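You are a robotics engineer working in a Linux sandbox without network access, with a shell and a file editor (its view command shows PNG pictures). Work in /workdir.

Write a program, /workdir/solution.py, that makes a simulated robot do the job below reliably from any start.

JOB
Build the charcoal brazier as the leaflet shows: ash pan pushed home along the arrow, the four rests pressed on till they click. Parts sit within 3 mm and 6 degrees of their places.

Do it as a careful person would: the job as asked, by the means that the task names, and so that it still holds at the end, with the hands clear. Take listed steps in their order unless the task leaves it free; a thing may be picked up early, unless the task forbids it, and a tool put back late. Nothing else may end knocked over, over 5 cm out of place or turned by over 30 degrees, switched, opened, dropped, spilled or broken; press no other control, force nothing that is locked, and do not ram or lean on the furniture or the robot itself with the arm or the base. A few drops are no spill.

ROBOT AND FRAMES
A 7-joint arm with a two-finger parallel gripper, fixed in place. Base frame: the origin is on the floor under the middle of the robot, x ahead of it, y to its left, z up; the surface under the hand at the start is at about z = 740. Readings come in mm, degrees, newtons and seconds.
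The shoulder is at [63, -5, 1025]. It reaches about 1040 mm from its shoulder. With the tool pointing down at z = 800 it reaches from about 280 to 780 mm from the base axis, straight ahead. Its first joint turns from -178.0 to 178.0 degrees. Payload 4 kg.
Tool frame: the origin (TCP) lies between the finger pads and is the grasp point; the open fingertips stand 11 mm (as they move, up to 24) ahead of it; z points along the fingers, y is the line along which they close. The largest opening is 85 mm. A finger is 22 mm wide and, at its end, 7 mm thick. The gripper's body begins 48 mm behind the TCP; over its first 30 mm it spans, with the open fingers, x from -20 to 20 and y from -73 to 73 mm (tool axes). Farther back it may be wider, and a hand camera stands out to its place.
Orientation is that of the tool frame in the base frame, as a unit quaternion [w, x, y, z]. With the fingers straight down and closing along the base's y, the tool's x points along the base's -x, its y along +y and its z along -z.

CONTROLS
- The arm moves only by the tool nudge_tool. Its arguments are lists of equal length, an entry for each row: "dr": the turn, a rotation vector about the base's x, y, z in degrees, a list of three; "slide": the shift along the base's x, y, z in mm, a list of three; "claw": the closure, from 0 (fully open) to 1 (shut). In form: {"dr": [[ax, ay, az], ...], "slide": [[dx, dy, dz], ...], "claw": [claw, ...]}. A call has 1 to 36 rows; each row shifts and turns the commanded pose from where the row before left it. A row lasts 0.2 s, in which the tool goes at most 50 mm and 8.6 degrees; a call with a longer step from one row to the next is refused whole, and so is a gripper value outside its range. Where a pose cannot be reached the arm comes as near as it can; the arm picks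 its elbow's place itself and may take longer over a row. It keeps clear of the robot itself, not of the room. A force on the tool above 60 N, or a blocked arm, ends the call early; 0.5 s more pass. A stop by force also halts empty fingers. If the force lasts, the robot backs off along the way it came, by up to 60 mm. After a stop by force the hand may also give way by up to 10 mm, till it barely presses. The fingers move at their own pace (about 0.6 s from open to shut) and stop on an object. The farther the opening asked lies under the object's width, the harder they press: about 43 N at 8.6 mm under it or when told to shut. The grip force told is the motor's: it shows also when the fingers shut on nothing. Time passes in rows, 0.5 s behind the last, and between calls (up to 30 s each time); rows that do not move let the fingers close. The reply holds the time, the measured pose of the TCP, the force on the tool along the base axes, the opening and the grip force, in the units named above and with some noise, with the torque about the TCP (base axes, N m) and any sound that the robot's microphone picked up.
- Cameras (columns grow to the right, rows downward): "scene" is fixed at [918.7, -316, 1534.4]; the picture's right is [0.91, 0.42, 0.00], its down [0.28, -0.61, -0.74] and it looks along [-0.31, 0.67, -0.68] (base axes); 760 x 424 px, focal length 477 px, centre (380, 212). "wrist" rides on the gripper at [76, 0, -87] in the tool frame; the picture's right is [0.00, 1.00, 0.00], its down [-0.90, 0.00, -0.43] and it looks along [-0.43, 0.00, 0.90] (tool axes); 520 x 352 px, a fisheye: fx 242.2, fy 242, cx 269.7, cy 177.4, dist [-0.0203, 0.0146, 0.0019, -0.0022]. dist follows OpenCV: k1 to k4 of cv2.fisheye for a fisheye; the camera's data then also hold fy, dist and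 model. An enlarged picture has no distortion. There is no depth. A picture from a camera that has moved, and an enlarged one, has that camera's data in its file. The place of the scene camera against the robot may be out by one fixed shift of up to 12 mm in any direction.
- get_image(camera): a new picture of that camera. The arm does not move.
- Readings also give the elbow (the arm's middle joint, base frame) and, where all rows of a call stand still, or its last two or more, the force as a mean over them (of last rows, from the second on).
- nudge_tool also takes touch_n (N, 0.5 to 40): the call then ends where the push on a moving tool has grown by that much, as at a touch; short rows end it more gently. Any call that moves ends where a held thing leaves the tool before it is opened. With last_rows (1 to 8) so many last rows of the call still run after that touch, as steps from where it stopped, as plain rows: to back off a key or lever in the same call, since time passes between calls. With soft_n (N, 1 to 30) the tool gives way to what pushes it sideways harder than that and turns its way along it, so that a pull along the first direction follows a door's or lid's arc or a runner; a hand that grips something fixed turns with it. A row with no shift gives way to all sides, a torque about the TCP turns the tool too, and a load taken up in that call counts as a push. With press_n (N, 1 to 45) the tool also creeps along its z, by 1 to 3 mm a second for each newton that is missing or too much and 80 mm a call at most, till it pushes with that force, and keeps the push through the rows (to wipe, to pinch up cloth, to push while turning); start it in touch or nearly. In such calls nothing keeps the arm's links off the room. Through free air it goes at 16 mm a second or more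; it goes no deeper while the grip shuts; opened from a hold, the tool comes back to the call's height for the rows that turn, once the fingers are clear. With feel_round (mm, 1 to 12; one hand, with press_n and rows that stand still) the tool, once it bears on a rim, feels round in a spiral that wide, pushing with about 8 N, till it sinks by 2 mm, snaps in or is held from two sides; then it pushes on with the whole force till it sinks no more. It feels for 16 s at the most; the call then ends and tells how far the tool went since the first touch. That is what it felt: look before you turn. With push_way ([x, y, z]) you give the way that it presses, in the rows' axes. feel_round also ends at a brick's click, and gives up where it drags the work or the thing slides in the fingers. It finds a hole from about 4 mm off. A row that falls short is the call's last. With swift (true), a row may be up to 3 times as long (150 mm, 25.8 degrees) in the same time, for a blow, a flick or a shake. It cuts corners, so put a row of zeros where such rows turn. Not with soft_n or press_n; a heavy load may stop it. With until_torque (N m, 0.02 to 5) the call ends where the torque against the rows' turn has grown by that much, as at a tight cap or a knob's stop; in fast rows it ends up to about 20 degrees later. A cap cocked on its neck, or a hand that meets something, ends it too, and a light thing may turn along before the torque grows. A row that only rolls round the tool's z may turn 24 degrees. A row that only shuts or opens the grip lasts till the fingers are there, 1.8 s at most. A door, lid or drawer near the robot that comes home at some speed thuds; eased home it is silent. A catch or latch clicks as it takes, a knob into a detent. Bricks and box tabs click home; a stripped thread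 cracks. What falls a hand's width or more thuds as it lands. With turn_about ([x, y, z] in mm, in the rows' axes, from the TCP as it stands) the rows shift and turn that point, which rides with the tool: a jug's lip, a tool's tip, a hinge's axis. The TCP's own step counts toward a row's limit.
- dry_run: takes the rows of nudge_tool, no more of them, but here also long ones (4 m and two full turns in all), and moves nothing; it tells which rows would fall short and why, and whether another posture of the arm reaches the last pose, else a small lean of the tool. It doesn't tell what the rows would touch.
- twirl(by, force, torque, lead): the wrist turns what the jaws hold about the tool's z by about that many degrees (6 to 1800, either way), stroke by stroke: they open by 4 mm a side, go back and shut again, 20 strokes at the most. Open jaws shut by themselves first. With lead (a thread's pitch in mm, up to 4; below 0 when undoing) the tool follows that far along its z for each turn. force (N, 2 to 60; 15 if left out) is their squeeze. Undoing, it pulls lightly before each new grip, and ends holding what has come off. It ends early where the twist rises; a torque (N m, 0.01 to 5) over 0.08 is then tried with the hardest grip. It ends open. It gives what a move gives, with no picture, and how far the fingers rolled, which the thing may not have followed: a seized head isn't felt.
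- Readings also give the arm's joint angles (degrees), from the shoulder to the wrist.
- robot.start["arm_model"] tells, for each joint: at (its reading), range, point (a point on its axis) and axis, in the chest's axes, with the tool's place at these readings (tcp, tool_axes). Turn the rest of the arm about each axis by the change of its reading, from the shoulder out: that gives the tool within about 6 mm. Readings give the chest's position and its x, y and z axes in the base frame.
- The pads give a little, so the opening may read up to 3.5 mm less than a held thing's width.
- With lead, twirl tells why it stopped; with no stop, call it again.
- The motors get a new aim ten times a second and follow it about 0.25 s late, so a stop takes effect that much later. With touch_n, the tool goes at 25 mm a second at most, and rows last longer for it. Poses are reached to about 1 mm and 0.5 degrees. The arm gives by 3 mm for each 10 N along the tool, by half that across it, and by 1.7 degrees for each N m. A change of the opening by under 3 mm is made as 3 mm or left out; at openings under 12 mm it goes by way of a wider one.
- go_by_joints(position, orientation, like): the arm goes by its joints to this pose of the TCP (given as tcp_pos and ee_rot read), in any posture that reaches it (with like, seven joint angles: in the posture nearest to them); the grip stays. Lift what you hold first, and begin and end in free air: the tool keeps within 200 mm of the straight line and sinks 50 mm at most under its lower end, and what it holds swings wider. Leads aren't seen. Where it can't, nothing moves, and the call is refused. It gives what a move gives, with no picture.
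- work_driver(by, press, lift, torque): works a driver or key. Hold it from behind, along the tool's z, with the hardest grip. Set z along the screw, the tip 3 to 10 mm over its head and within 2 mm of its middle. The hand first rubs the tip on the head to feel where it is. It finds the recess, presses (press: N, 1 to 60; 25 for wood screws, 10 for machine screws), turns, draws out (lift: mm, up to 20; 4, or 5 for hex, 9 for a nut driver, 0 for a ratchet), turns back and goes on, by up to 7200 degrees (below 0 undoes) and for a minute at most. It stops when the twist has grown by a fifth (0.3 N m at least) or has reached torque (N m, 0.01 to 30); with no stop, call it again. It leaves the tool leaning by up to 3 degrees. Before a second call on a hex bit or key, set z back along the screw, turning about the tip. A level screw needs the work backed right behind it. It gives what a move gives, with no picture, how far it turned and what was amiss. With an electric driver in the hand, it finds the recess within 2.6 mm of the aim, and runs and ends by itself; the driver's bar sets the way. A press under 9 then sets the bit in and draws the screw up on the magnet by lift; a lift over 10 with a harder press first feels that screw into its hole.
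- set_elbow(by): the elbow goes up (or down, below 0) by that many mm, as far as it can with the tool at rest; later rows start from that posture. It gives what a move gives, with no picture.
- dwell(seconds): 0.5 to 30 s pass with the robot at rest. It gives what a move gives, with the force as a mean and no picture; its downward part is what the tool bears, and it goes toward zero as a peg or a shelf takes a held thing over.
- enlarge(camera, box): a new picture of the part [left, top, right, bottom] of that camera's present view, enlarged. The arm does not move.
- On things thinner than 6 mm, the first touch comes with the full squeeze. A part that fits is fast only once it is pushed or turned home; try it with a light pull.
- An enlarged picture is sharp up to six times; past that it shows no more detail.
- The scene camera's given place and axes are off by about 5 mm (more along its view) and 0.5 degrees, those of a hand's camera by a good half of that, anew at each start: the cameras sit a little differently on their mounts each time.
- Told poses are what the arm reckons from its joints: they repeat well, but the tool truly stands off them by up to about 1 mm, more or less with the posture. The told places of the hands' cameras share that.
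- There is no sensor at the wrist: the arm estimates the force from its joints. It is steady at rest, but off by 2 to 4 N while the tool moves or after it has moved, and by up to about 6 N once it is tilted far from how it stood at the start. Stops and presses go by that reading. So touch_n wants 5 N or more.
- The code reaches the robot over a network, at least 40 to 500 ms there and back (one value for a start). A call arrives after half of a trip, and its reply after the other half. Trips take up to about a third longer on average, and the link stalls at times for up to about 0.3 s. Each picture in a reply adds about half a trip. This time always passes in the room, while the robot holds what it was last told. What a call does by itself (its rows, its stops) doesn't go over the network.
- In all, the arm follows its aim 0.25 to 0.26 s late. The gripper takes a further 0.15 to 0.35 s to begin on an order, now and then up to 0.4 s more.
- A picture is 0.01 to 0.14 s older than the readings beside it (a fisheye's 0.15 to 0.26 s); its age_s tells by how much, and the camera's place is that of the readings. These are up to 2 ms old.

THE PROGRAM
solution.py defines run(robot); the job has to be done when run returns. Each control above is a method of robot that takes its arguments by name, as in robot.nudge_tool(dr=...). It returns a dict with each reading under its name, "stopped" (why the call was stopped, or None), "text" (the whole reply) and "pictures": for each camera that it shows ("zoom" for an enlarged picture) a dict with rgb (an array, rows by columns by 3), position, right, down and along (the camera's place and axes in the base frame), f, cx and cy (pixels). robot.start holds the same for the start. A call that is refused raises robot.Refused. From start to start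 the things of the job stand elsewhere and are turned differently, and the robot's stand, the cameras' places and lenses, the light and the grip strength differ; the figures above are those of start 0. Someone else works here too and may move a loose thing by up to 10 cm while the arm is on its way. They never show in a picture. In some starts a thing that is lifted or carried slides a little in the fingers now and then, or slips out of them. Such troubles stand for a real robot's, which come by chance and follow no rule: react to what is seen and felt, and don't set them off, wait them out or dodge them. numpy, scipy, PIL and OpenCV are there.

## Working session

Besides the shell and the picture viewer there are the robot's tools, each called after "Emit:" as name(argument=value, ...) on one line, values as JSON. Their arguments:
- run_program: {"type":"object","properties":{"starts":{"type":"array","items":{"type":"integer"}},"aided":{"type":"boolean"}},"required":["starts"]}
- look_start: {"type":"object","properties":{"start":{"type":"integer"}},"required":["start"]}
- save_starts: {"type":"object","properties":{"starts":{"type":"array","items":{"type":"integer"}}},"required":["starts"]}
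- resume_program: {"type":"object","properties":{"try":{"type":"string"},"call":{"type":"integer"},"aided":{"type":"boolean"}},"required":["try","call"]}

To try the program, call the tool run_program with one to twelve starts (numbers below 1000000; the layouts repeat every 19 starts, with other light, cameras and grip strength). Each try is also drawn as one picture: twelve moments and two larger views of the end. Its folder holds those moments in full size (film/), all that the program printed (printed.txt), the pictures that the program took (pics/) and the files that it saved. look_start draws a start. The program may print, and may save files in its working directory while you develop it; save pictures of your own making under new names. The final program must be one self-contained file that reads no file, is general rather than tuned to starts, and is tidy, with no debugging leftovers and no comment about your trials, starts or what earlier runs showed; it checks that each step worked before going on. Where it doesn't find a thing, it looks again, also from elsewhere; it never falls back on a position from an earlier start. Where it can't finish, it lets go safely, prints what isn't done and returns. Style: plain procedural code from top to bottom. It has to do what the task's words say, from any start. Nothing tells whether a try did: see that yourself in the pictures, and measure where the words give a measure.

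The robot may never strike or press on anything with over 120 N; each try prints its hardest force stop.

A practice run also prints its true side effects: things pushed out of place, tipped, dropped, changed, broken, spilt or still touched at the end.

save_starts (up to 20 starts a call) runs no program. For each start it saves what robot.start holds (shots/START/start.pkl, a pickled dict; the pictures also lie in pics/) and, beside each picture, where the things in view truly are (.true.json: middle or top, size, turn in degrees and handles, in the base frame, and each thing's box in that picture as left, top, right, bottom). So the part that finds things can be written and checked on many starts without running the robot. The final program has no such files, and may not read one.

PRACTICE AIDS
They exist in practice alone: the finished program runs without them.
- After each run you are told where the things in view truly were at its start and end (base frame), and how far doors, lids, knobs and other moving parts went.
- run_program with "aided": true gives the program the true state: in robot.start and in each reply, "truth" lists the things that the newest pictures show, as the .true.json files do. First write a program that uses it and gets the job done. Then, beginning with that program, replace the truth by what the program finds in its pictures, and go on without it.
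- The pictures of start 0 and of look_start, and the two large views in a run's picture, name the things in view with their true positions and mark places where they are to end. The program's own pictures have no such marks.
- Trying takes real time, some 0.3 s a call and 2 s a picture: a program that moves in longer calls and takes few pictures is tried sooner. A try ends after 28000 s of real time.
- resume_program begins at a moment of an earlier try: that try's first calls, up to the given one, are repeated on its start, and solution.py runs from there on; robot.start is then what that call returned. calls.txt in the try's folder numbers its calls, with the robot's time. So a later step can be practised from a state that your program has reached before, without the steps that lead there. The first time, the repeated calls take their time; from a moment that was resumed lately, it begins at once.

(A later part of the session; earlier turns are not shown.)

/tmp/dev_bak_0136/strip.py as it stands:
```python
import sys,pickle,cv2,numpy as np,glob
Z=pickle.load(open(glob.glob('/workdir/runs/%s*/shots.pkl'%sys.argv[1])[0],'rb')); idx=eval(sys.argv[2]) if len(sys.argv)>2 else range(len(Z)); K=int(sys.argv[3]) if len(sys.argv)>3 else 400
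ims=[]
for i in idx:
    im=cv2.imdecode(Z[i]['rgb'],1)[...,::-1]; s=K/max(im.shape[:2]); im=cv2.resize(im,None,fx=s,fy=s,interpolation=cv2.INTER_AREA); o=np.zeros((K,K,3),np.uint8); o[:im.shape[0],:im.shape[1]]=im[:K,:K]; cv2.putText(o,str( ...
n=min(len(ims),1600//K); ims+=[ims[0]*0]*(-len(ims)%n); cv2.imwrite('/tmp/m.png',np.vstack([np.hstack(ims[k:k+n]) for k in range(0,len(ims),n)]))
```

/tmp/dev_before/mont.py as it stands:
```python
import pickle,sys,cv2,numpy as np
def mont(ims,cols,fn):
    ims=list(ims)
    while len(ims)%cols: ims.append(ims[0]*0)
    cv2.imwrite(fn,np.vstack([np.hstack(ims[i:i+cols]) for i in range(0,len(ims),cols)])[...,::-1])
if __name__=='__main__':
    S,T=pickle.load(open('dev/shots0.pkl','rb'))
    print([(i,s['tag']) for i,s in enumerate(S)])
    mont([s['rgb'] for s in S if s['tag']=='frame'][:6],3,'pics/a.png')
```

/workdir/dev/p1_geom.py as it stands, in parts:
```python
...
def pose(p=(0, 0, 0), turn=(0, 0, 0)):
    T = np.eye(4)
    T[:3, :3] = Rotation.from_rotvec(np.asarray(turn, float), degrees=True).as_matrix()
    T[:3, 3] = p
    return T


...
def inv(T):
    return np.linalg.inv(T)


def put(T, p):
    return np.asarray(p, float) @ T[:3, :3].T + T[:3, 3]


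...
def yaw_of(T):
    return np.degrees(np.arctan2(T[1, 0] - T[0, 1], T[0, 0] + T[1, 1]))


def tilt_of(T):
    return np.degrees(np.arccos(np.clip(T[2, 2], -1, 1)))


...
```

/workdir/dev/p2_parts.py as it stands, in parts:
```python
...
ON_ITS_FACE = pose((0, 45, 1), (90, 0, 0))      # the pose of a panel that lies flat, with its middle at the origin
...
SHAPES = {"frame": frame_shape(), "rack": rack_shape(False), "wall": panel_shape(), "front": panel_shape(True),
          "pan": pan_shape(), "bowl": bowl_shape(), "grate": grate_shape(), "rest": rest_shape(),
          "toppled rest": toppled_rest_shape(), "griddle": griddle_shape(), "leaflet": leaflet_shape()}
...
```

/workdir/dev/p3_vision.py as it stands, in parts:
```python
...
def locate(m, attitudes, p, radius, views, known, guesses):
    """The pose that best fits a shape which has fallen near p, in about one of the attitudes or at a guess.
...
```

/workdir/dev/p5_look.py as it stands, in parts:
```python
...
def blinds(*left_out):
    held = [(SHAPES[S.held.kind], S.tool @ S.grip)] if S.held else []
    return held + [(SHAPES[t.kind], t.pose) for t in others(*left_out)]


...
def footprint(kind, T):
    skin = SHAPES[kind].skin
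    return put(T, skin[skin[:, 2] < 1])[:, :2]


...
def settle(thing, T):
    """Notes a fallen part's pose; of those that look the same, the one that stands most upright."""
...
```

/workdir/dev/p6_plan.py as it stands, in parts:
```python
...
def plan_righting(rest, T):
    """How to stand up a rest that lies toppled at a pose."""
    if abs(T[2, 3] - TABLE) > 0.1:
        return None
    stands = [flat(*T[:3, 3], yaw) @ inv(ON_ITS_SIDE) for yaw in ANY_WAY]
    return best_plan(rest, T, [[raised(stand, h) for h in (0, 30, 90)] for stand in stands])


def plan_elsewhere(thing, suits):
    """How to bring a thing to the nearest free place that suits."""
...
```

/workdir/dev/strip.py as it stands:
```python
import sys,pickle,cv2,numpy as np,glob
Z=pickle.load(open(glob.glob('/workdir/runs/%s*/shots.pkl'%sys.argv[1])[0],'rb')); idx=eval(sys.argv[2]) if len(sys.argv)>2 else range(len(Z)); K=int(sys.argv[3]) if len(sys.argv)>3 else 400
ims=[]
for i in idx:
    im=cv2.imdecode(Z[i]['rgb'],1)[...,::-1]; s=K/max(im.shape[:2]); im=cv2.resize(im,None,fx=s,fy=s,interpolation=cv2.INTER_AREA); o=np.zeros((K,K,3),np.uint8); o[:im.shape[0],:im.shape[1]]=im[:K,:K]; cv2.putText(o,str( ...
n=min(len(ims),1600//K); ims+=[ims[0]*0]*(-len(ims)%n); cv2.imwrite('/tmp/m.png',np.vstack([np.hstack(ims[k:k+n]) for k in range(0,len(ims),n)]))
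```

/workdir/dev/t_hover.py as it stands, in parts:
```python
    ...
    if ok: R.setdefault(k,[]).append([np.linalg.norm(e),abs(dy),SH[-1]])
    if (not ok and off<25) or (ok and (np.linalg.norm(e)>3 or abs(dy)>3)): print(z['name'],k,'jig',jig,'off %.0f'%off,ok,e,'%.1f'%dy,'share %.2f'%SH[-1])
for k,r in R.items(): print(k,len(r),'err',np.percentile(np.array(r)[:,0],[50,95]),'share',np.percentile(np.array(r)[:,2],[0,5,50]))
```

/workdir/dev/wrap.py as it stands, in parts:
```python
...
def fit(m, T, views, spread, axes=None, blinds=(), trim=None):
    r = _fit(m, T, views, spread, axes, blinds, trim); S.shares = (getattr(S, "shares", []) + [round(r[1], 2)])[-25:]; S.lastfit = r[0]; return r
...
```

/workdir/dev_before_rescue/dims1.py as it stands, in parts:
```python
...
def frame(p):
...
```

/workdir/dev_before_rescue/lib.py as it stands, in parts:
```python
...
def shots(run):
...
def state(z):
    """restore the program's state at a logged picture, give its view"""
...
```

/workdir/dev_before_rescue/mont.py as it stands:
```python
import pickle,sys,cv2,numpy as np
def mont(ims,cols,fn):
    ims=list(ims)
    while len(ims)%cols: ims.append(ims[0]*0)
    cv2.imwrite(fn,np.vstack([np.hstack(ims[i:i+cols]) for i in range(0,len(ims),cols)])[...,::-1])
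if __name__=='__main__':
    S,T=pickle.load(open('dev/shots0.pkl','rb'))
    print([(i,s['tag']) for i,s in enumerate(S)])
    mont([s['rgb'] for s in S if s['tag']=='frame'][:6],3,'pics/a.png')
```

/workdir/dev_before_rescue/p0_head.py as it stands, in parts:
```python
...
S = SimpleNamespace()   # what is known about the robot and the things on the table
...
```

```bash
cd /workdir && cat dev/wrap.py dev/mk.sh dev/mkx.sh dev/exp8.py; cat dev/lx.sh dev/lg.sh dev/sum.sh; cat dev/lib.py
```

```text
# ================================================================ DEV WRAPPER
import pickle, time, traceback
np.set_printoptions(precision=1, suppress=True, linewidth=200)
LOG = open("log.txt", "w")
SHOTS = []
TRUTH = {"t": []}
def P(*a):
    print("%5.0f" % S.reply.get("time_s", -1), *a, file=LOG, flush=True)
def true_pose(t):
    """nearest truth entry -> error of bbox centre in base axes, yaw error, tilt"""
    return None
def terr(kind, T):
    b = put(T, SHAPES[kind].skin); c = put(T, (0, 0, 0)) ; mid = put(T, (SHAPES[kind].low + SHAPES[kind].high) / 2)
    ts = [a for a in TRUTH["t"] if a["name"].split()[-1] == kind.split()[-1]]
    if not ts: return "-"
    a = min(ts, key=lambda a: np.linalg.norm(np.subtract(a["centre"], mid)))
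    return "err %s yaw %.1f truetilt %s esttilt %.1f" % (mid - a["centre"], wrap(yaw_of(T) - a["yaw"], PERIOD[kind] or 1e-3), a.get("tilt"), tilt_of(T))
class Spy:
    def __init__(s, r): s.r = r; s.Refused = r.Refused; s.start = r.start; s.n = 0
    def __getattr__(s, name):
        def call(**k):
            s.n += 1
            r = getattr(s.r, name)(**k)
            if name == "enlarge":
                TRUTH["t"] = r.get("truth") or []
                z = dict(r["pictures"]["zoom"], tool=S.tool, gap=S.gap, mount=S.mount, truth=TRUTH["t"], grip=getattr(S, "grip", None), held=S.held and S.held.kind,
                         things=[(t.kind, t.state, t.pose, t.site) for t in S.things], call=s.n)
                z["rgb"] = cv2.imencode(".png", z["rgb"])[1]
                SHOTS.append(z)
            elif name == "go_by_joints":
                P("    #%d" % s.n, "go_by_joints", S.reply["joint angles"], "->", r["joint angles"], r["stopped"])
            elif name == "nudge_tool":
                if "out of reach" in r["text"]: P("    #%d" % s.n, "REACH", r["joint angles"], r["text"].split("out of reach")[1][:130].replace("\n", " "))
                if r["stopped"] or r.get("heard") or "touch_n" in k or "press_n" in k or VERBOSE:
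                    P("    #%d" % s.n, "rows", len(k["dr"]), "tcp", np.array(r["tcp_pos"]), "F", np.array(r["contact_force"]), "gap", r["finger_gap"], "touch", k.get("touch_n"), (r["stopped"] or "")[:60], r.get("heard") or "")
            return r
        return call
VERBOSE = False
def _trace(name, after=None, before=None):
    f = globals()[name]
    def g(*a, **k):
        if before: P(name, before(*a, **k))
        try:
            r = f(*a, **k)
        except Trouble as e:
            if not getattr(e, "seen", 0): P("!!", name, "#%d" % S.robot.n, e); e.seen = 1
            raise
        if after: P("  " + name, after(r, *a, **k))
        return r
    globals()[name] = g
_fit = fit
def fit(m, T, views, spread, axes=None, blinds=(), trim=None):
    r = _fit(m, T, views, spread, axes, blinds, trim); S.shares = (getattr(S, "shares", []) + [round(r[1], 2)])[-25:]; S.lastfit = r[0]; return r
def sh(): 
    s, S.shares = getattr(S, "shares", []), []
    return "pic%d share %s" % (len(SHOTS) - 1, s[-3:] if len(s) < 25 else max(s))
def six(D): return np.r_[D[:3, 3], turn_of(D)]
_trace("take_stock", lambda r: "\n" + "\n".join("        %s %s %s" % (t.kind, polar(t.pose)[:2], terr(t.kind, t.pose)) for t in S.things) + " mount %s" % six(inv(mount_of(S.lens, S.home)) @ S.mount))
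_trace("install", before=lambda k, s: "======== %s #%d" % (k, S.robot.n))
_trace("confirm", lambda r, t, *v: "%s %s %s %s" % (t.kind, r, sh(), terr(t.kind, t.pose)))
_trace("spot", lambda r, t, v, a: "%s %s %s %s" % (t.kind, r, sh(), terr(t.kind, t.pose)))
_trace("grasp", lambda r, t, g: "%s %s gap %.1f lean %d j1-az %.0f j2 %.0f j7 %.0f F %.0f" % (t.kind, r, S.gap, g.lean, S.reply["joint angles"][0] - bearing(wrist_of(S.tool)), S.reply["joint angles"][1], S.reply["joint angles"][6], S.reply["gripper_force"]))
_trace("shift", before=lambda t, p: "#%d %s %s %s blockers %s" % (S.robot.n, t.kind, p.act.__name__, "%.0fmm %.0fdeg" % apart(t.pose, p.way[0]) if hasattr(p, "way") else getattr(p, "shift", ""), [b.kind for b in p.blockers]))
_trace("make_room", before=lambda p, f: "#%d %s" % (S.robot.n, [b.kind for b in p.blockers]))
_trace("find_fallen", lambda r, t: "%s %s %s" % (t.kind, t.state, terr(t.kind, t.pose)), lambda t: "#%d pic%d" % (S.robot.n, len(SHOTS)))
_trace("settle", lambda r, t, T: "%s %s %s at %s %s" % (t.kind, t.state, sh(), put(t.pose, SHAPES[t.kind].middle), terr(t.kind, t.pose)))
_gauge = gauge
def true_grip():
    """true pose of the held thing's middle in the tool's axes against the pose as taken"""
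    k = S.held.kind; m = SHAPES[k]; mid = (m.low + m.high) / 2; T = S.tool @ S.first
    ts = [a for a in TRUTH["t"] if a["name"].split()[-1] == k.split()[-1]]
    if not ts: return ""
    a = min(ts, key=lambda a: np.linalg.norm(np.subtract(a["centre"], put(T, mid))))
    return "TRUEoff %s" % ((a["centre"] - put(T, mid)) @ S.tool[:3, :3])
def gauge(view=None):
    try: _gauge(view)
    finally: S.held and P("  gauge", sh(), "moved", six(S.grip @ inv(S.first)), terr(S.held.kind, S.tool @ S.grip), true_grip())
_grasp = grasp
def grasp(t, g):
    S.first = inv(g.pose); return _grasp(t, g)
_close_on = close_on
def close_on(t, g):
    S.first = inv(g.pose)
    try: _close_on(t, g)
    finally: t.kind in FACES and t.state == "astray" and P("  close_on gap", S.gap, "tool tilt %.0f" % (180 - tilt_of(S.tool)), "at", g.pose[:3, 3])
_trace("find_pin", lambda r, site: "%s off %s" % (sh(), (r @ S.grip - S.frame.pose @ site)[:2, 3]))
_trace("feel", lambda r, *a, **k: "short %.1f" % r)
_trace("sits", lambda r, part, site: "%s %s off %s | %s" % (r, sh(), six(inv(S.frame.pose @ site) @ S.lastfit), terr(part.kind, S.lastfit)))
for _n in ("seek", "recover", "push_home", "line_up", "set_down", "put_in_rack"): _trace(_n, before=lambda *a: "#%d" % S.robot.n)
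for _n in ("move", "calibrate", "plan_elsewhere", "plan_frame", "plan_rerack"): _trace(_n)
_run = run
def run(robot):
    S.reply = robot.start
    try:
        _run(Spy(robot))
    except Exception:
        traceback.print_exc(); traceback.print_exc(file=LOG)
    finally:
        P("END"); pickle.dump(SHOTS, open("shots.pkl", "wb"))
#!/bin/sh
# mk.sh [dev]
cd /workdir; cat dev/p[0-9]_*.py > solution.py
[ "$1" = dev ] && cat dev/wrap.py >> solution.py
python -c "import ast;ast.parse(open('solution.py').read())"
#!/bin/sh
cd /workdir; cat dev/p[0-9]_*.py dev/wrap.py dev/resume.py dev/$1.py > solution.py

def experiment(robot):
    """resume after a drop of runs/029 (or a real slip), and go on with that step"""
    import os
    here = np.array(robot.start["tcp_pos"]) if "tcp_pos" in robot.start else None
    if here is None: here = np.array(robot.dwell(seconds=0.5)["tcp_pos"])
    best = None
    for d in glob.glob('/workdir/runs/029_*'):
        if not os.path.exists(d + '/drops.pkl'): continue
        Z = pickle.load(open(d + '/shots.pkl', 'rb'))
        for kind, T, first in pickle.load(open(d + '/drops.pkl', 'rb')):
            e = np.linalg.norm(Z[first]['tool'][:3, 3] - here)
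            if best is None or e < best[0]: best = e, os.path.basename(d), kind, T, first
    e, run, kind, T, first = best
    if e > 1:
        for run in ('023_start51', '022_start45', '022_start46'):
            Z = pickle.load(open('/workdir/runs/%s/shots.pkl' % run, 'rb'))
            call = {'023_start51': 226, '022_start45': 57, '022_start46': 88}[run]
            i = max(k for k, z in enumerate(Z) if z['call'] < call)
            if run == WHICH[round(robot.start['time_s'])]: break
        restore(robot, run, i); z = Z[i]; kind = z['held']
        t = min((u for u in S.things if u.kind == kind and u.state != 'built'), key=lambda u: np.linalg.norm((u.pose - z['tool'] @ z['grip'])[:2, 3]))
        t.lost = S.tool @ z['grip']; print(run, kind, t.lost[:3, 3])
        return go(kind)
    print(run, kind, first, e)
    restore(robot, run, first)
    t = add_thing(kind, T, "racked" if kind in FACES else "loose"); t.lost = T
    if kind in FACES:
        t.site = next(s for s in SLOTS if not any(u is not t and u.state == 'racked' and np.allclose(u.site, s) for u in S.things)); t.pose = S.rack.pose @ t.site
    else: t.pose = flat(*T[:2, 3], TABLE, yaw_of(T))
    go(kind)
WHICH = {k: r for r, t in (('023_start51', 316), ('022_start45', 107), ('022_start46', 161)) for k in range(t - 6, t + 6)}
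def go(kind):
    site = next(s for k, s in STEPS if k == kind and not any(np.linalg.norm(b.site[:3, 3] - s[:3, 3]) < 5 for b in built()))
    try: persist(kind, site)
    except Trouble as e: print("FAILED", e); return
    print("DONE")
#!/bin/sh
# short log of a resumed experiment
for r in "$@"; do d=$(basename $(ls -d /workdir/runs/$r*)); echo "== $d"; /workdir/dev/lg.sh $d | grep -v '^ File\|^ [~^a-z]\|confirm .* True\|spot .* True\| rows .*touch [0-9.]* $\|feel short -\?[0-2]\.\|line_up\|Traceback\|recover #\|find_fallen [a-z]' | cut -c1-150 | head -${N:-26}; done
#!/bin/sh
# compact log: lg.sh RUN [from] [to]
sed -n "${2:-1},${3:-9999}p" /workdir/runs/$1/log.txt | grep -v "^        " | sed 's/truetilt/tt/; s/esttilt/et/; s/share //; s/  */ /g; s/\[ /[/g; s/ \]/]/g; s/stopped in row/STOP/; s/: the force on the tool changed.*as/ touch/' | cut -c1-170
#!/bin/sh
# sum.sh PREFIX : the unusual lines of each log
for d in /workdir/runs/$1*; do echo "== $(basename $d) $(tail -1 $d/log.txt) $(grep -c 'grasp .* True' $d/log.txt) grasps, $(grep -o ' F [0-9]*$' $d/log.txt | head -1) $(tail -1 $d/printed.txt | cut -c1-150)"
/workdir/dev/lg.sh $(basename $d) | grep "!!\|REACH\|go_by\|sits False\|spot .* False\|confirm .* False\|toppled\|Error\|shift\|make_room\|settle\|thud\|STOP.*force on\|seek" | cut -c1-${2:-130} | head -${3:-14}; done
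import pickle,glob,sys,time,json
src=''.join(open(f).read() for f in sorted(glob.glob('/workdir/dev/p[0-9]_*.py')))
exec(compile(src,'SRC','exec'))
sys.path.insert(0,'/workdir/dev')
from mont import mont
np.set_printoptions(precision=2,suppress=True,linewidth=200)
FINGER_SOLIDS=9
SURVEYS=sorted(glob.glob('/workdir/runs/01[12]_start*/survey.pkl'),key=lambda f:int(f.split('start')[1].split('/')[0]))
def load(f):
    n=int(f.split('start')[1].split('/')[0]); shots=pickle.load(open(f,'rb')); S.mount=mount_of(shots[0],shots[0]['tool']); V=[]; truth=[]
    for z in shots:
        S.tool=z['tool']; S.gap=z['gap']; v=view_of(z); v.rgb=z['rgb']; V.append(v)
        for t in z['truth']:
            if not any(np.linalg.norm(np.subtract(t['centre'],u['centre']))<5 for u in truth): truth.append(t)
    T={}
    for t in truth: T.setdefault(t['name'].split()[-1],[]).append(flat(*t['centre'][:2],740,t['yaw']))
    p=np.mean([t[:3,3] for t in T['front']+T['wall']],0); T['rack']=[flat(*p,yaw_of(T['front'][0]))]
    return n,V,T
def draw(m,T,v,blinds=(),im=None):
    im=v.rgb.copy() if im is None else im
    P,pull,prof=edge_profiles(m,T,v,blinds,3)
    if len(P):
        o,w=nearest_edges(prof)
        for q,oo,ww in zip(project(v,P)[0],o,w): cv2.circle(im,tuple((q*16).astype(int)),12,(0,255,0) if ww>.3 and abs(oo)<1 else (255,0,255),-1,cv2.LINE_AA,4)
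    return im
def err(P,G,k): 
    D=inv(G)@P; return np.r_[P[:3,3]-G[:3,3],wrap(yaw_of(D),PERIOD[k] or 1e-3)]
def shots(run):
    Z=pickle.load(open(glob.glob('/workdir/runs/%s/shots.pkl'%run)[0],'rb'))
    if 'mount' not in Z[0]:
        S.mount=mount_of(Z[0],Z[0]['tool'])
        for z in Z: z['mount']=S.mount
        V=[state(z) for z in Z[5:8]]; T=Z[8]['things'][0][2]
        T,_=fit(SHAPES['frame'],T,V,(3,3,0,0,0,2),trim=(3.5,3.5,3.5,.3,.3,.3)); T,sh=fit(SHAPES['frame'],T,V,(1,1,0,0,0,.5),trim=(1,1,1,.2,.2,.2))
        print('recal',run,T[:2,3],sh,S.mount[:3,3])
        for z in Z: z['mount']=S.mount
    return Z
def state(z):
    """restore the program's state at a logged picture, give its view"""
    z=dict(z,rgb=cv2.imdecode(z['rgb'],1)); S.tool,S.gap,S.mount,S.grip=z['tool'],z['gap'],z['mount'],z['grip']; S.things=[]; S.held=S.frame=S.rack=None
    for k,st,T,site in z['things']:
        t=add_thing(k,T,st); t.site=site
        if k=='frame': S.frame=t
        if k=='rack': S.rack=t
    if z['held']: S.held=min((t for t in S.things if t.kind==z['held'] and t.state!='built'),key=lambda t:np.linalg.norm((t.pose-S.tool@S.grip)[:2,3]))
    v=view_of(z); v.rgb=z['rgb']; v.truth=z['truth']; return v
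_s=pickle.load(open('/workdir/shots/0/start.pkl','rb')); S.clicked=False; S.held=None; note(_s); S.lens=_s['pictures']['wrist']
def tru(v,kind,near):
    return min((a for a in v.truth if a['name'].split()[-1]==kind),key=lambda a:np.linalg.norm(np.subtract(a['centre'],near[:3])))
def crop(im,v,p,half,K):
    u=project(v,np.array(p,float))[0]; h=half*v.f/project(v,np.array(p,float))[1]; s=K/(2*h)
    return cv2.warpAffine(im,np.array([[s,0,K/2-s*u[0]],[0,s,K/2-s*u[1]]]),(K,K),flags=cv2.INTER_CUBIC),(lambda q:(q-u)*s+K/2)
def overlay(m,T,v,half,K=520,blinds=(),c=None):
    im,f=crop(v.rgb,v,put(T,m.points.mean(0) if c is None else c),half,K); P,pull,prof=edge_profiles(m,T,v,blinds,3)
    if len(P):
        o,w=nearest_edges(prof)
        for q,oo,ww in zip(f(project(v,P)[0]),o,w): cv2.circle(im,tuple((q*16).astype(int)),20,(0,255,0) if ww>.3 and abs(oo)<1 else (255,0,255),-1,cv2.LINE_AA,4)
    return im
```

```bash
cd /workdir && dev/lg.sh $(basename runs/047*) | head -40; ls dev; cat dev/drops.py
```

```text
 336 install ======== rest #2
 336 find_fallen #2 pic0
 345 confirm frame True pic2 [0.61] err [0.7 -0.7 -2.] yaw -0.0 tt 0 et 0.0
 364 seek #20
 375 spot toppled rest True pic6 0.6 err [3.4 -3.6 0.] yaw -175.2 tt 90 et 0.0
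 375 find_fallen toppled rest loose err [3.4 -3.6 0.] yaw -175.2 tt 90 et 0.0
 375 !! plan_elsewhere #23 there is no better place for the toppled rest
 375 recover #23
 375 install ======== rest #23
 375 !! plan_elsewhere #23 there is no better place for the toppled rest
 375 recover #23
 375 install ======== rest #23
 375 !! plan_elsewhere #23 there is no better place for the toppled rest
 375 recover #23
 375 install ======== rest #23
 375 !! plan_elsewhere #23 there is no better place for the toppled rest
 375 recover #23
 375 install ======== rest #23
 375 !! plan_elsewhere #23 there is no better place for the toppled rest
 375 recover #23
 375 install ======== rest #23
 375 !! plan_elsewhere #23 there is no better place for the toppled rest
 375 recover #23
 375 install ======== rest #23
 375 !! plan_elsewhere #23 there is no better place for the toppled rest
 375 recover #23
 375 install ======== rest #23
 375 !! plan_elsewhere #23 there is no better place for the toppled rest
 375 recover #23
 375 install ======== rest #23
 375 !! plan_elsewhere #23 there is no better place for the toppled rest
 375 recover #23
 375 install ======== rest #23
 375 !! plan_elsewhere #23 there is no better place for the toppled rest
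 375 END
P.pkl
coll.py
dims1.py
dims2.py
dims3.py
drops.py
ed.py
exp1.py
exp1b.py
exp2b.py
exp3b.py
exp4.py
exp5.py
exp6.py
exp7.py
exp8.py
exp9.py
explib.py
fitdims.py
gauges.pkl
grip.pkl
grip.py
hovers.pkl
lay.py
leaf.py
lg.sh
lib.py
loc
lx.sh
lying.pkl
mk.sh
mkx.sh
mock.py
mock2.py
mock3.py
mont.py
old_geom.py
old_motion.py
old_tipup_job.txt
old_tipup_plan.txt
p0_head.py
p1_geom.py
p2_parts.py
p3_vision.py
p4_motion.py
p5_look.py
p6_plan.py
p7_job.py
resume.py
sab.py
shots0.pkl
shots8.pkl
stock_0.pkl
stock_1.pkl
stock_10.pkl
stock_11.pkl
stock_12.pkl
stock_13.pkl
stock_14.pkl
stock_15.pkl
stock_2.pkl
stock_3.pkl
stock_4.pkl
stock_5.pkl
stock_7.pkl
stock_9.pkl
strip.py
sum.sh
t_cal.py
t_dbg.py
t_gauge.py
t_hover.py
t_loc.py
t_pan.py
t_red.py
t_rests.py
t_scoop.py
t_scoop2.py
t_scoop3.py
t_search.py
t_stock.py
t_top.py
t_work.py
tri.py
trims.pkl
v_loc.py
wrap.py
exec(open('/workdir/dev/lib.py').read())
import os
def cases(pattern='029_*'):
    for d in sorted(glob.glob('/workdir/runs/'+pattern)):
        if not os.path.exists(d+'/drops.pkl'): continue
        run=os.path.basename(d); Z=shots(run)
        for kind,T,first in pickle.load(open(d+'/drops.pkl','rb')):
            before=[a for z in Z[:first] for a in z['truth'] if a['name'].endswith(kind)]
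            ts=[a for z in Z[first:first+3] for a in z['truth'] if a['name'].endswith(kind)]
            last=[a for z in Z[max(0,first-12):first] for a in z['truth'] if a['name'].endswith(kind)]
            known=[t for t in Z[first]['things'] if t[0]==kind]
            new=[a for a in ts if not any(np.linalg.norm(put(t[2],(SHAPES[kind].low+SHAPES[kind].high)/2)-a['centre'])<6 for t in known)]
            fresh=[a for a in new if not any(np.linalg.norm(np.subtract(a['centre'],b['centre']))<3 for b in before)]
            a=min(fresh or new,key=lambda a:np.linalg.norm((a['centre']-T[:3,3])[:2])) if new else None
            yield run,kind,T,Z[first:first+3],a
if __name__=='__main__' and sys.argv[0].endswith('drops.py'):
    ims=[]
    for i,(run,kind,T,Z,a) in enumerate(cases()):
        v=state(Z[0])
        if a: print(i,run[-2:],kind,'off %.0f'%np.linalg.norm((a['centre']-T[:3,3])[:2]),'z',a['centre'][2]-740,'tilt',a.get('tilt'),'| fall %.0f'%(T[2,3]-740),end=' ;  ')
        else: print(i,run[-2:],kind,'unseen',end=' ;  ')
        if i%2: print()
        if a and kind in('wall','front'):
            im,_=crop(v.rgb,v,a['centre'],130,200); cv2.putText(im,str(i),(3,16),0,.6,(0,0,255),2); ims.append(im[...,::-1])
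    ims+=[ims[0]*0]*(-len(ims)%7); cv2.imwrite('/tmp/m.png',np.vstack([np.hstack(ims[k:k+7]) for k in range(0,len(ims),7)]))
```

```bash
cd /workdir && export OMP_NUM_THREADS=1 && cat > dev/t_rest2.py <<'EOF'
exec(open('/workdir/dev/lib.py').read())
Z=shots('047*'); V=[state(z) for z in Z[:6]]
state(Z[0]); thing=[t for t in S.things if t.kind=='rest'][-1]
print([(t.kind,t.state,t.pose[:3,3].round()) for t in S.things if 'rest' in t.kind])
print([ (a['centre'],a.get('tilt'),a['yaw']) for a in V[3].truth if a['name'].endswith('rest')])
known=blinds(thing); m=SHAPES['rest']
state(Z[3]); t3=[t for t in S.things if t.kind=='rest'][-1]; print('first locate',put(t3.pose,m.middle),tilt_of(t3.pose))
p=put(t3.pose,m.middle); close=V[3:6]
for name,att in (('both',[np.eye(4),ON_ITS_FACE]),('up',[np.eye(4)]),('lying',[ON_ITS_FACE])):
    t=time.time(); T=locate(m,att,p,10,close,known,[]); T,sh=fit(m,T,close,(1,)*6,blinds=known)
    print(name,put(T,m.middle),'tilt %.0f'%tilt_of(T),'axis',T[:3,2],'share %.2f'%sh,'%.1fs'%(time.time()-t))
    t=time.time(); T=locate(m,att,put(thing.pose,m.middle),55,V[:3],known,[]); T,sh=fit(m,T,V[:3],(1,)*6,blinds=known)
    print('  far',put(T,m.middle),'tilt %.0f'%tilt_of(T),'axis',T[:3,2],'share %.2f'%sh,'%.1fs'%(time.time()-t))
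EOF
python dev/t_rest2.py
```

```text
[('rest', 'loose', array([225., 642., 740.])), ('rest', 'loose', array([278., 681., 740.])), ('rest', 'loose', array([433., 496., 740.])), ('rest', 'loose', array([682., 270., 740.]))]
[([279.0, 682.0, 755.0], 0, 168.0), ([228.0, 644.0, 755.0], 0, -14.0), ([434.0, 497.0, 755.0], 0, -118.0), ([730.0, 264.0, 753.0], 90, 73.0)]
first locate [735.09 263.6  754.58] 24.259353447512325
both [731.01 263.83 752.78] tilt 91 axis [-0.96  0.28 -0.01] share 0.61 7.0s
  far [735.54 263.74 753.64] tilt 18 axis [-0.25 -0.18  0.95] share 0.41 9.7s
up [733.85 263.77 755.65] tilt 14 axis [-0.2  -0.13  0.97] share 0.33 6.4s
  far [734.64 264.35 756.57] tilt 37 axis [-0.32 -0.51  0.8 ] share 0.45 10.0s
lying [730.95 263.81 752.71] tilt 90 axis [-0.96  0.28 -0.01] share 0.62 7.3s
  far [735.26 263.43 754.12] tilt 21 axis [-0.27 -0.23  0.94] share 0.42 10.1s
```

```bash
cd /workdir && cat dev/t_loc.py; cat dev/t_rests.py; ls dev/loc | head -50; ls runs | tr '\n' ' '
```

```text
import sys
exec(open('/workdir/dev/drops.py').read().split("if __name__")[0])
part,n=int(sys.argv[1]),int(sys.argv[2]); only=[int(a) for a in sys.argv[3:]]
for i,(run,kind,T,Z,a) in enumerate(cases()):
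    if i%n!=part or (only and i not in only) or not a: continue
    V=[state(z) for z in Z]; t=time.time()
    m=FACES.get(kind) or SHAPES[kind]
    att=[np.eye(4)] + [ON_ITS_FACE] * (kind in ("rest", *FACES)) + [ON_ITS_SIDE] * (kind in FACES)
    P=locate(m,att,np.array(a['centre']),6,V,blinds(),[T]); sh=fit(m,P,V,(1,1,1,1,1,1),blinds=blinds())[1]
    e=np.linalg.norm(put(P,m.middle)-a['centre'])
    print('%2d %-7s share %.2f err %5.1f tilt %3.0f/%s %.0fs %s'%(i,kind,sh,e,tilt_of(P),a and a.get('tilt'),time.time()-t,'' if 0<=e<5 else 'BAD'),flush=True)
    pickle.dump(P,open('dev/loc/%d.pkl'%i,'wb'))
exec(open('/workdir/dev/lib.py').read())
ims=[]
for f in SURVEYS[3::2]:
    n,V,T=load(f)
    for G in T['rest']:
        p=put(G,(0,0,22)); v=min((v for v in V[:5] if sample(v.free,project(v,p[None,None])[0])[0,0]>.9),key=lambda v:np.linalg.norm(camera(v)[:3,3]-p))
        uv=project(v,p)[0]; im=cv2.getRectSubPix(v.rgb,(44,44),tuple(uv)); r,g,b=np.moveaxis(cv2.GaussianBlur(im.astype(np.float32),(0,0),.7),2,0)
        hue=(g-b)/np.maximum(r-b,10); y=cv2.getRectSubPix(v.colours['yellow'],(44,44),tuple(uv)); w=cv2.getRectSubPix(v.colours['wood'],(44,44),tuple(uv))
        gr=lambda a:np.repeat(np.clip(a*255,0,255).astype(np.uint8)[...,None],3,2)
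        ims.append(cv2.resize(np.hstack([im,gr((hue-.3)/.7),gr(y/2+.5),gr(w/2+.5)]),None,fx=2.5,fy=2.5,interpolation=cv2.INTER_CUBIC))
mont(ims,4,'pics/a.png')
0.pkl
10.pkl
15.pkl
17.pkl
21.pkl
23.pkl
26.pkl
27.pkl
28.pkl
31.pkl
33.pkl
34.pkl
35.pkl
36.pkl
38.pkl
42.pkl
43.pkl
44.pkl
46.pkl
47.pkl
7.pkl
9.pkl
002_start0 003_start2 004_start2 005_start0 006_start8 007_start8 008_start4 009_start19 009_start24 010_start19 010_start24 011_start20 011_start28 012_start19 012_start21 012_start22 012_start23 012_start24 012_start26 012_start29 012_start30 012_start31 012_start32 012_start33 012_start34 013_start4 013_start8 014_start8 015_start40 015_start42 016_start40 016_start42 017_start40 018_start38 018_start39 018_start41 018_start43 018_start44 018_start45 019_start39 020_start45 021_start45 022_start38 022_start42 022_start45 022_start46 022_start47 022_start48 022_start49 022_start50 023_start38 023_start50 023_start51 023_start52 023_start53 023_start54 023_start55 023_start56 024_start51 025_start51 026_start51 027_start51 028_start51 029_start57 029_start58 029_start59 029_start60 029_start61 029_start62 029_start63 029_start64 029_start65 029_start66 029_start67 029_start68 030_start61 031_start62 032_start62 033_start62 034_start62 035_start66 036_start66 037_start58 038_start64 039_start64 040_start51 041_start51 042_start45 043_start46 044_start69 044_start70 044_start71 044_start72 044_start73 044_start74 044_start75 044_start76 045_start77 045_start78 045_start79 045_start80 045_start81 045_start82 045_start83 045_start84 046_start46 047_start57 048_start60 
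```

```bash
cd /workdir && cat dev/resume.py dev/sab.py; cat dev/ed.py; export OMP_NUM_THREADS=1; python dev/drops.py
```

```text
# ---- resume helper: state from a logged picture
import glob
def restore(robot, run, i):
    z = pickle.load(open(glob.glob('/workdir/runs/%s/shots.pkl' % run)[0], 'rb'))[i]
    S.robot, S.last_grip, S.clicked = robot, None, False
    S.things, S.frame, S.rack, S.held = [], None, None, None
    note(robot.dwell(seconds=0.5)); S.claw = 1 - S.gap / 85
    S.lens = robot.get_image(camera="wrist")["pictures"]["wrist"]
    S.mount = z['mount']
    for k, st, T, site in z['things']:
        t = add_thing(k, T, st); t.site = site
        if k == 'frame': S.frame = t
        if k == 'rack': S.rack = t
    S.table = ConvexHull(np.vstack([footprint(t.kind, t.pose) for t in S.things] + [[(100, -400), (100, 750), (850, 750), (850, -400)]])).equations
def run(robot):
    S.reply = robot.start
    try:
        experiment(Spy(robot))
    except Exception:
        traceback.print_exc(); traceback.print_exc(file=LOG)
    finally:
        P("END"); pickle.dump(SHOTS, open("shots.pkl", "wb"))

# ---- practice-only: opens the fingers in mid-carry
SAB = SimpleNamespace(rows=None, rng=np.random.default_rng(int(time.time() * 1000) % 2 ** 31), want=lambda kind: False)
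_call = Spy.__getattr__
def _sab(s, name):
    f = _call(s, name)
    if name != "nudge_tool": return f
    def call(**k):
        if S.held is None: SAB.rows = None
        if SAB.rows is None or "touch_n" in k or "press_n" in k: return f(**k)
        n = len(k["dr"]); SAB.rows -= n
        if SAB.rows > 0: return f(**k)
        cut = max(1, n + SAB.rows); SAB.rows = None; m = min(n, cut + 3)
        wide = max(0, 1 - (S.width + 16) / 85)
        f(dr=k["dr"][:m], slide=k["slide"][:m], claw=[1.0] * (cut - 1) + [wide] * (m - cut + 1))
        f(dr=[[0, 0, 0]], slide=[[0, 0, 0]], claw=[wide])
        P("SABOTAGE", S.held.kind, "#%d" % s.n)
        return f(dr=[[0, 0, 0]], slide=[[0, 0, 0]], claw=[1.0])
    return call
Spy.__getattr__ = _sab
_fetch = fetch
def fetch(kind, site):
    r = _fetch(kind, site)
    if r is not None and SAB.want(kind): SAB.rows = int(SAB.rng.integers(2, 30))
    return r
def sub(p,a,b):
    import glob
    p=glob.glob('/workdir/dev/p%s_*.py'%p)[0]; s=open(p).read(); assert s.count(a)>=1,(p,a); open(p,'w').write(s.replace(a,b))
def fn(p,name,text):
    """replace top-level function"""
    import glob,re
    p=glob.glob('/workdir/dev/p%s_*.py'%p)[0]; s=open(p).read()
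    m=re.search(r'^def %s\(.*?(?=^\S|\Z)'%name,s[:],re.S|re.M); a=s.index('def %s('%name) if s.startswith('def %s('%name) else s.index('\ndef %s('%name)+1
    m=re.compile(r'\n\n\n(?=\S)|\n*\Z').search(s,a); b=m.start()
    open(p,'w').write(s[:a]+text.strip('\n')+s[b:] if text else s[:a]+s[m.end():])
0 57 wall off 109 z 10.0 tilt 90 | fall 147 ;  1 57 grate off 1 z 80.0 tilt 0 | fall 136 ;  
2 57 rest off 48 z 13.0 tilt 90 | fall 149 ;  3 57 rest off 35 z 13.0 tilt 90 | fall 150 ;  
4 57 rest off 2 z 15.0 tilt 0 | fall 135 ;  5 57 griddle off 8 z 20.0 tilt 0 | fall 161 ;  
6 58 wall off 2 z 63.0 tilt 0 | fall 147 ;  7 58 wall off 64 z 22.0 tilt 62 | fall 146 ;  
8 58 wall off 1 z 63.0 tilt 0 | fall 146 ;  9 58 front off 42 z 63.0 tilt 4 | fall 146 ;  
10 58 pan off 65 z 33.0 tilt 13 | fall 146 ;  11 59 grate off 6 z 16.0 tilt 0 | fall 150 ;  
12 59 rest off 4 z 15.0 tilt 0 | fall 160 ;  13 59 rest off 62 z 15.0 tilt 0 | fall 159 ;  
14 59 rest off 0 z 15.0 tilt 0 | fall 135 ;  15 60 wall off 20 z 1.0 tilt 90 | fall 146 ;  
16 60 grate off 4 z 16.0 tilt 0 | fall 151 ;  17 60 rest off 185 z 31.0 tilt 90 | fall 150 ;  
18 60 rest off 15 z 127.0 tilt 0 | fall 142 ;  19 60 rest off 404 z -727.0 tilt 90 | fall 160 ;  
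20 60 griddle off 1 z 20.0 tilt 0 | fall 153 ;  21 62 wall off 52 z 12.0 tilt 79 | fall 146 ;  
22 62 wall off 1 z 53.0 tilt 3 | fall 138 ;  23 62 front off 19 z 63.0 tilt 4 | fall 146 ;  
24 62 pan off 1 z 17.0 tilt 0 | fall 147 ;  25 62 bowl off 59 z 35.0 tilt 0 | fall 148 ;  
26 63 wall off 53 z 29.0 tilt 94 | fall 145 ;  27 63 wall off 45 z 18.0 tilt 74 | fall 146 ;  
28 63 wall off 60 z 4.0 tilt 89 | fall 147 ;  29 63 front off 18 z 53.0 tilt 5 | fall 146 ;  
30 63 pan off 2 z 17.0 tilt 0 | fall 147 ;  31 64 wall off 62 z 69.0 tilt 26 | fall 147 ;  
32 64 wall off 7 z 53.0 tilt 5 | fall 148 ;  33 64 pan off 19 z 44.0 tilt 7 | fall 144 ;  
34 64 bowl off 51 z 99.0 tilt 37 | fall 145 ;  35 65 wall off 58 z 18.0 tilt 90 | fall 146 ;  
36 65 grate off 5 z 34.0 tilt 0 | fall 146 ;  37 65 rest off 3 z 15.0 tilt 0 | fall 146 ;  
38 65 rest off 93 z 66.0 tilt 0 | fall 145 ;  39 65 griddle off 103 z 20.0 tilt 0 | fall 162 ;  
40 66 wall off 1 z 63.0 tilt 0 | fall 146 ;  41 66 wall off 0 z 63.0 tilt 0 | fall 136 ;  
42 66 front off 18 z 29.0 tilt 90 | fall 146 ;  43 66 pan off 33 z 53.0 tilt 22 | fall 145 ;  
44 66 bowl off 76 z 55.0 tilt 46 | fall 146 ;  45 68 wall off 5 z 53.0 tilt 5 | fall 138 ;  
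46 68 wall off 52 z 64.0 tilt 26 | fall 146 ;  47 68 front off 51 z 12.0 tilt 103 | fall 145 ;  
48 68 pan off 49 z 17.0 tilt 0 | fall 147 ;  
```

```bash
cd /workdir && export OMP_NUM_THREADS=1 && cat > dev/t_rest3.py <<'EOF'
exec(open('/workdir/dev/lib.py').read())
Z=shots('047*'); V=[state(z) for z in Z[:6]]
state(Z[0]); thing=[t for t in S.things if t.kind=='rest'][-1]
known=blinds(thing); m=SHAPES['rest']; close=V[3:6]
T=locate(m,[ON_ITS_FACE],np.array([735,263.6,754]),10,close,known,[]); T,sh=fit(m,T,close,(1,)*6,blinds=known)
settle(thing,T); print(thing.kind,thing.state,thing.pose[:3,3],yaw_of(thing.pose), 'in frame', (inv(S.frame.pose)@thing.pose)[:3,3], yaw_of(inv(S.frame.pose)@thing.pose))
print(S.frame.pose[:3,3],yaw_of(S.frame.pose),[(t.kind,t.state) for t in S.things])
pickle.dump(thing.pose,open('/tmp/rest047.pkl','wb'))
S.table = ConvexHull(np.vstack([footprint(t.kind, t.pose) for t in S.things] + [[(100, -400), (100, 750), (850, 750), (850, -400)]])).equations
print('righting',plan_righting(thing,thing.pose))
try: p=plan_elsewhere(thing, lambda T: plan_righting(thing, T)); print(p.act,p.blockers)
except Trouble as e: print(e)
EOF
python dev/t_rest3.py; python dev/strip.py 047_start57 "[0,3,4,5]" 380
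```

```text
toppled rest loose [733.58 263.06 740.  ] 163.83538644840908 in frame [ 73.04 126.7   -0.  ] -97.19219414844014
[619.82 354.97 740.  ] -98.9724194031508 [('frame', 'loose'), ('bowl', 'built'), ('griddle', 'loose'), ('pan', 'loose'), ('rack', 'fixed'), ('wall', 'racked'), ('wall', 'built'), ('front', 'racked'), ('rest', 'loose'), ('rest', 'loose'), ('rest', 'loose'), ('leaflet', 'fixed'), ('toppled rest', 'loose')]
righting None
there is no better place for the toppled rest
```

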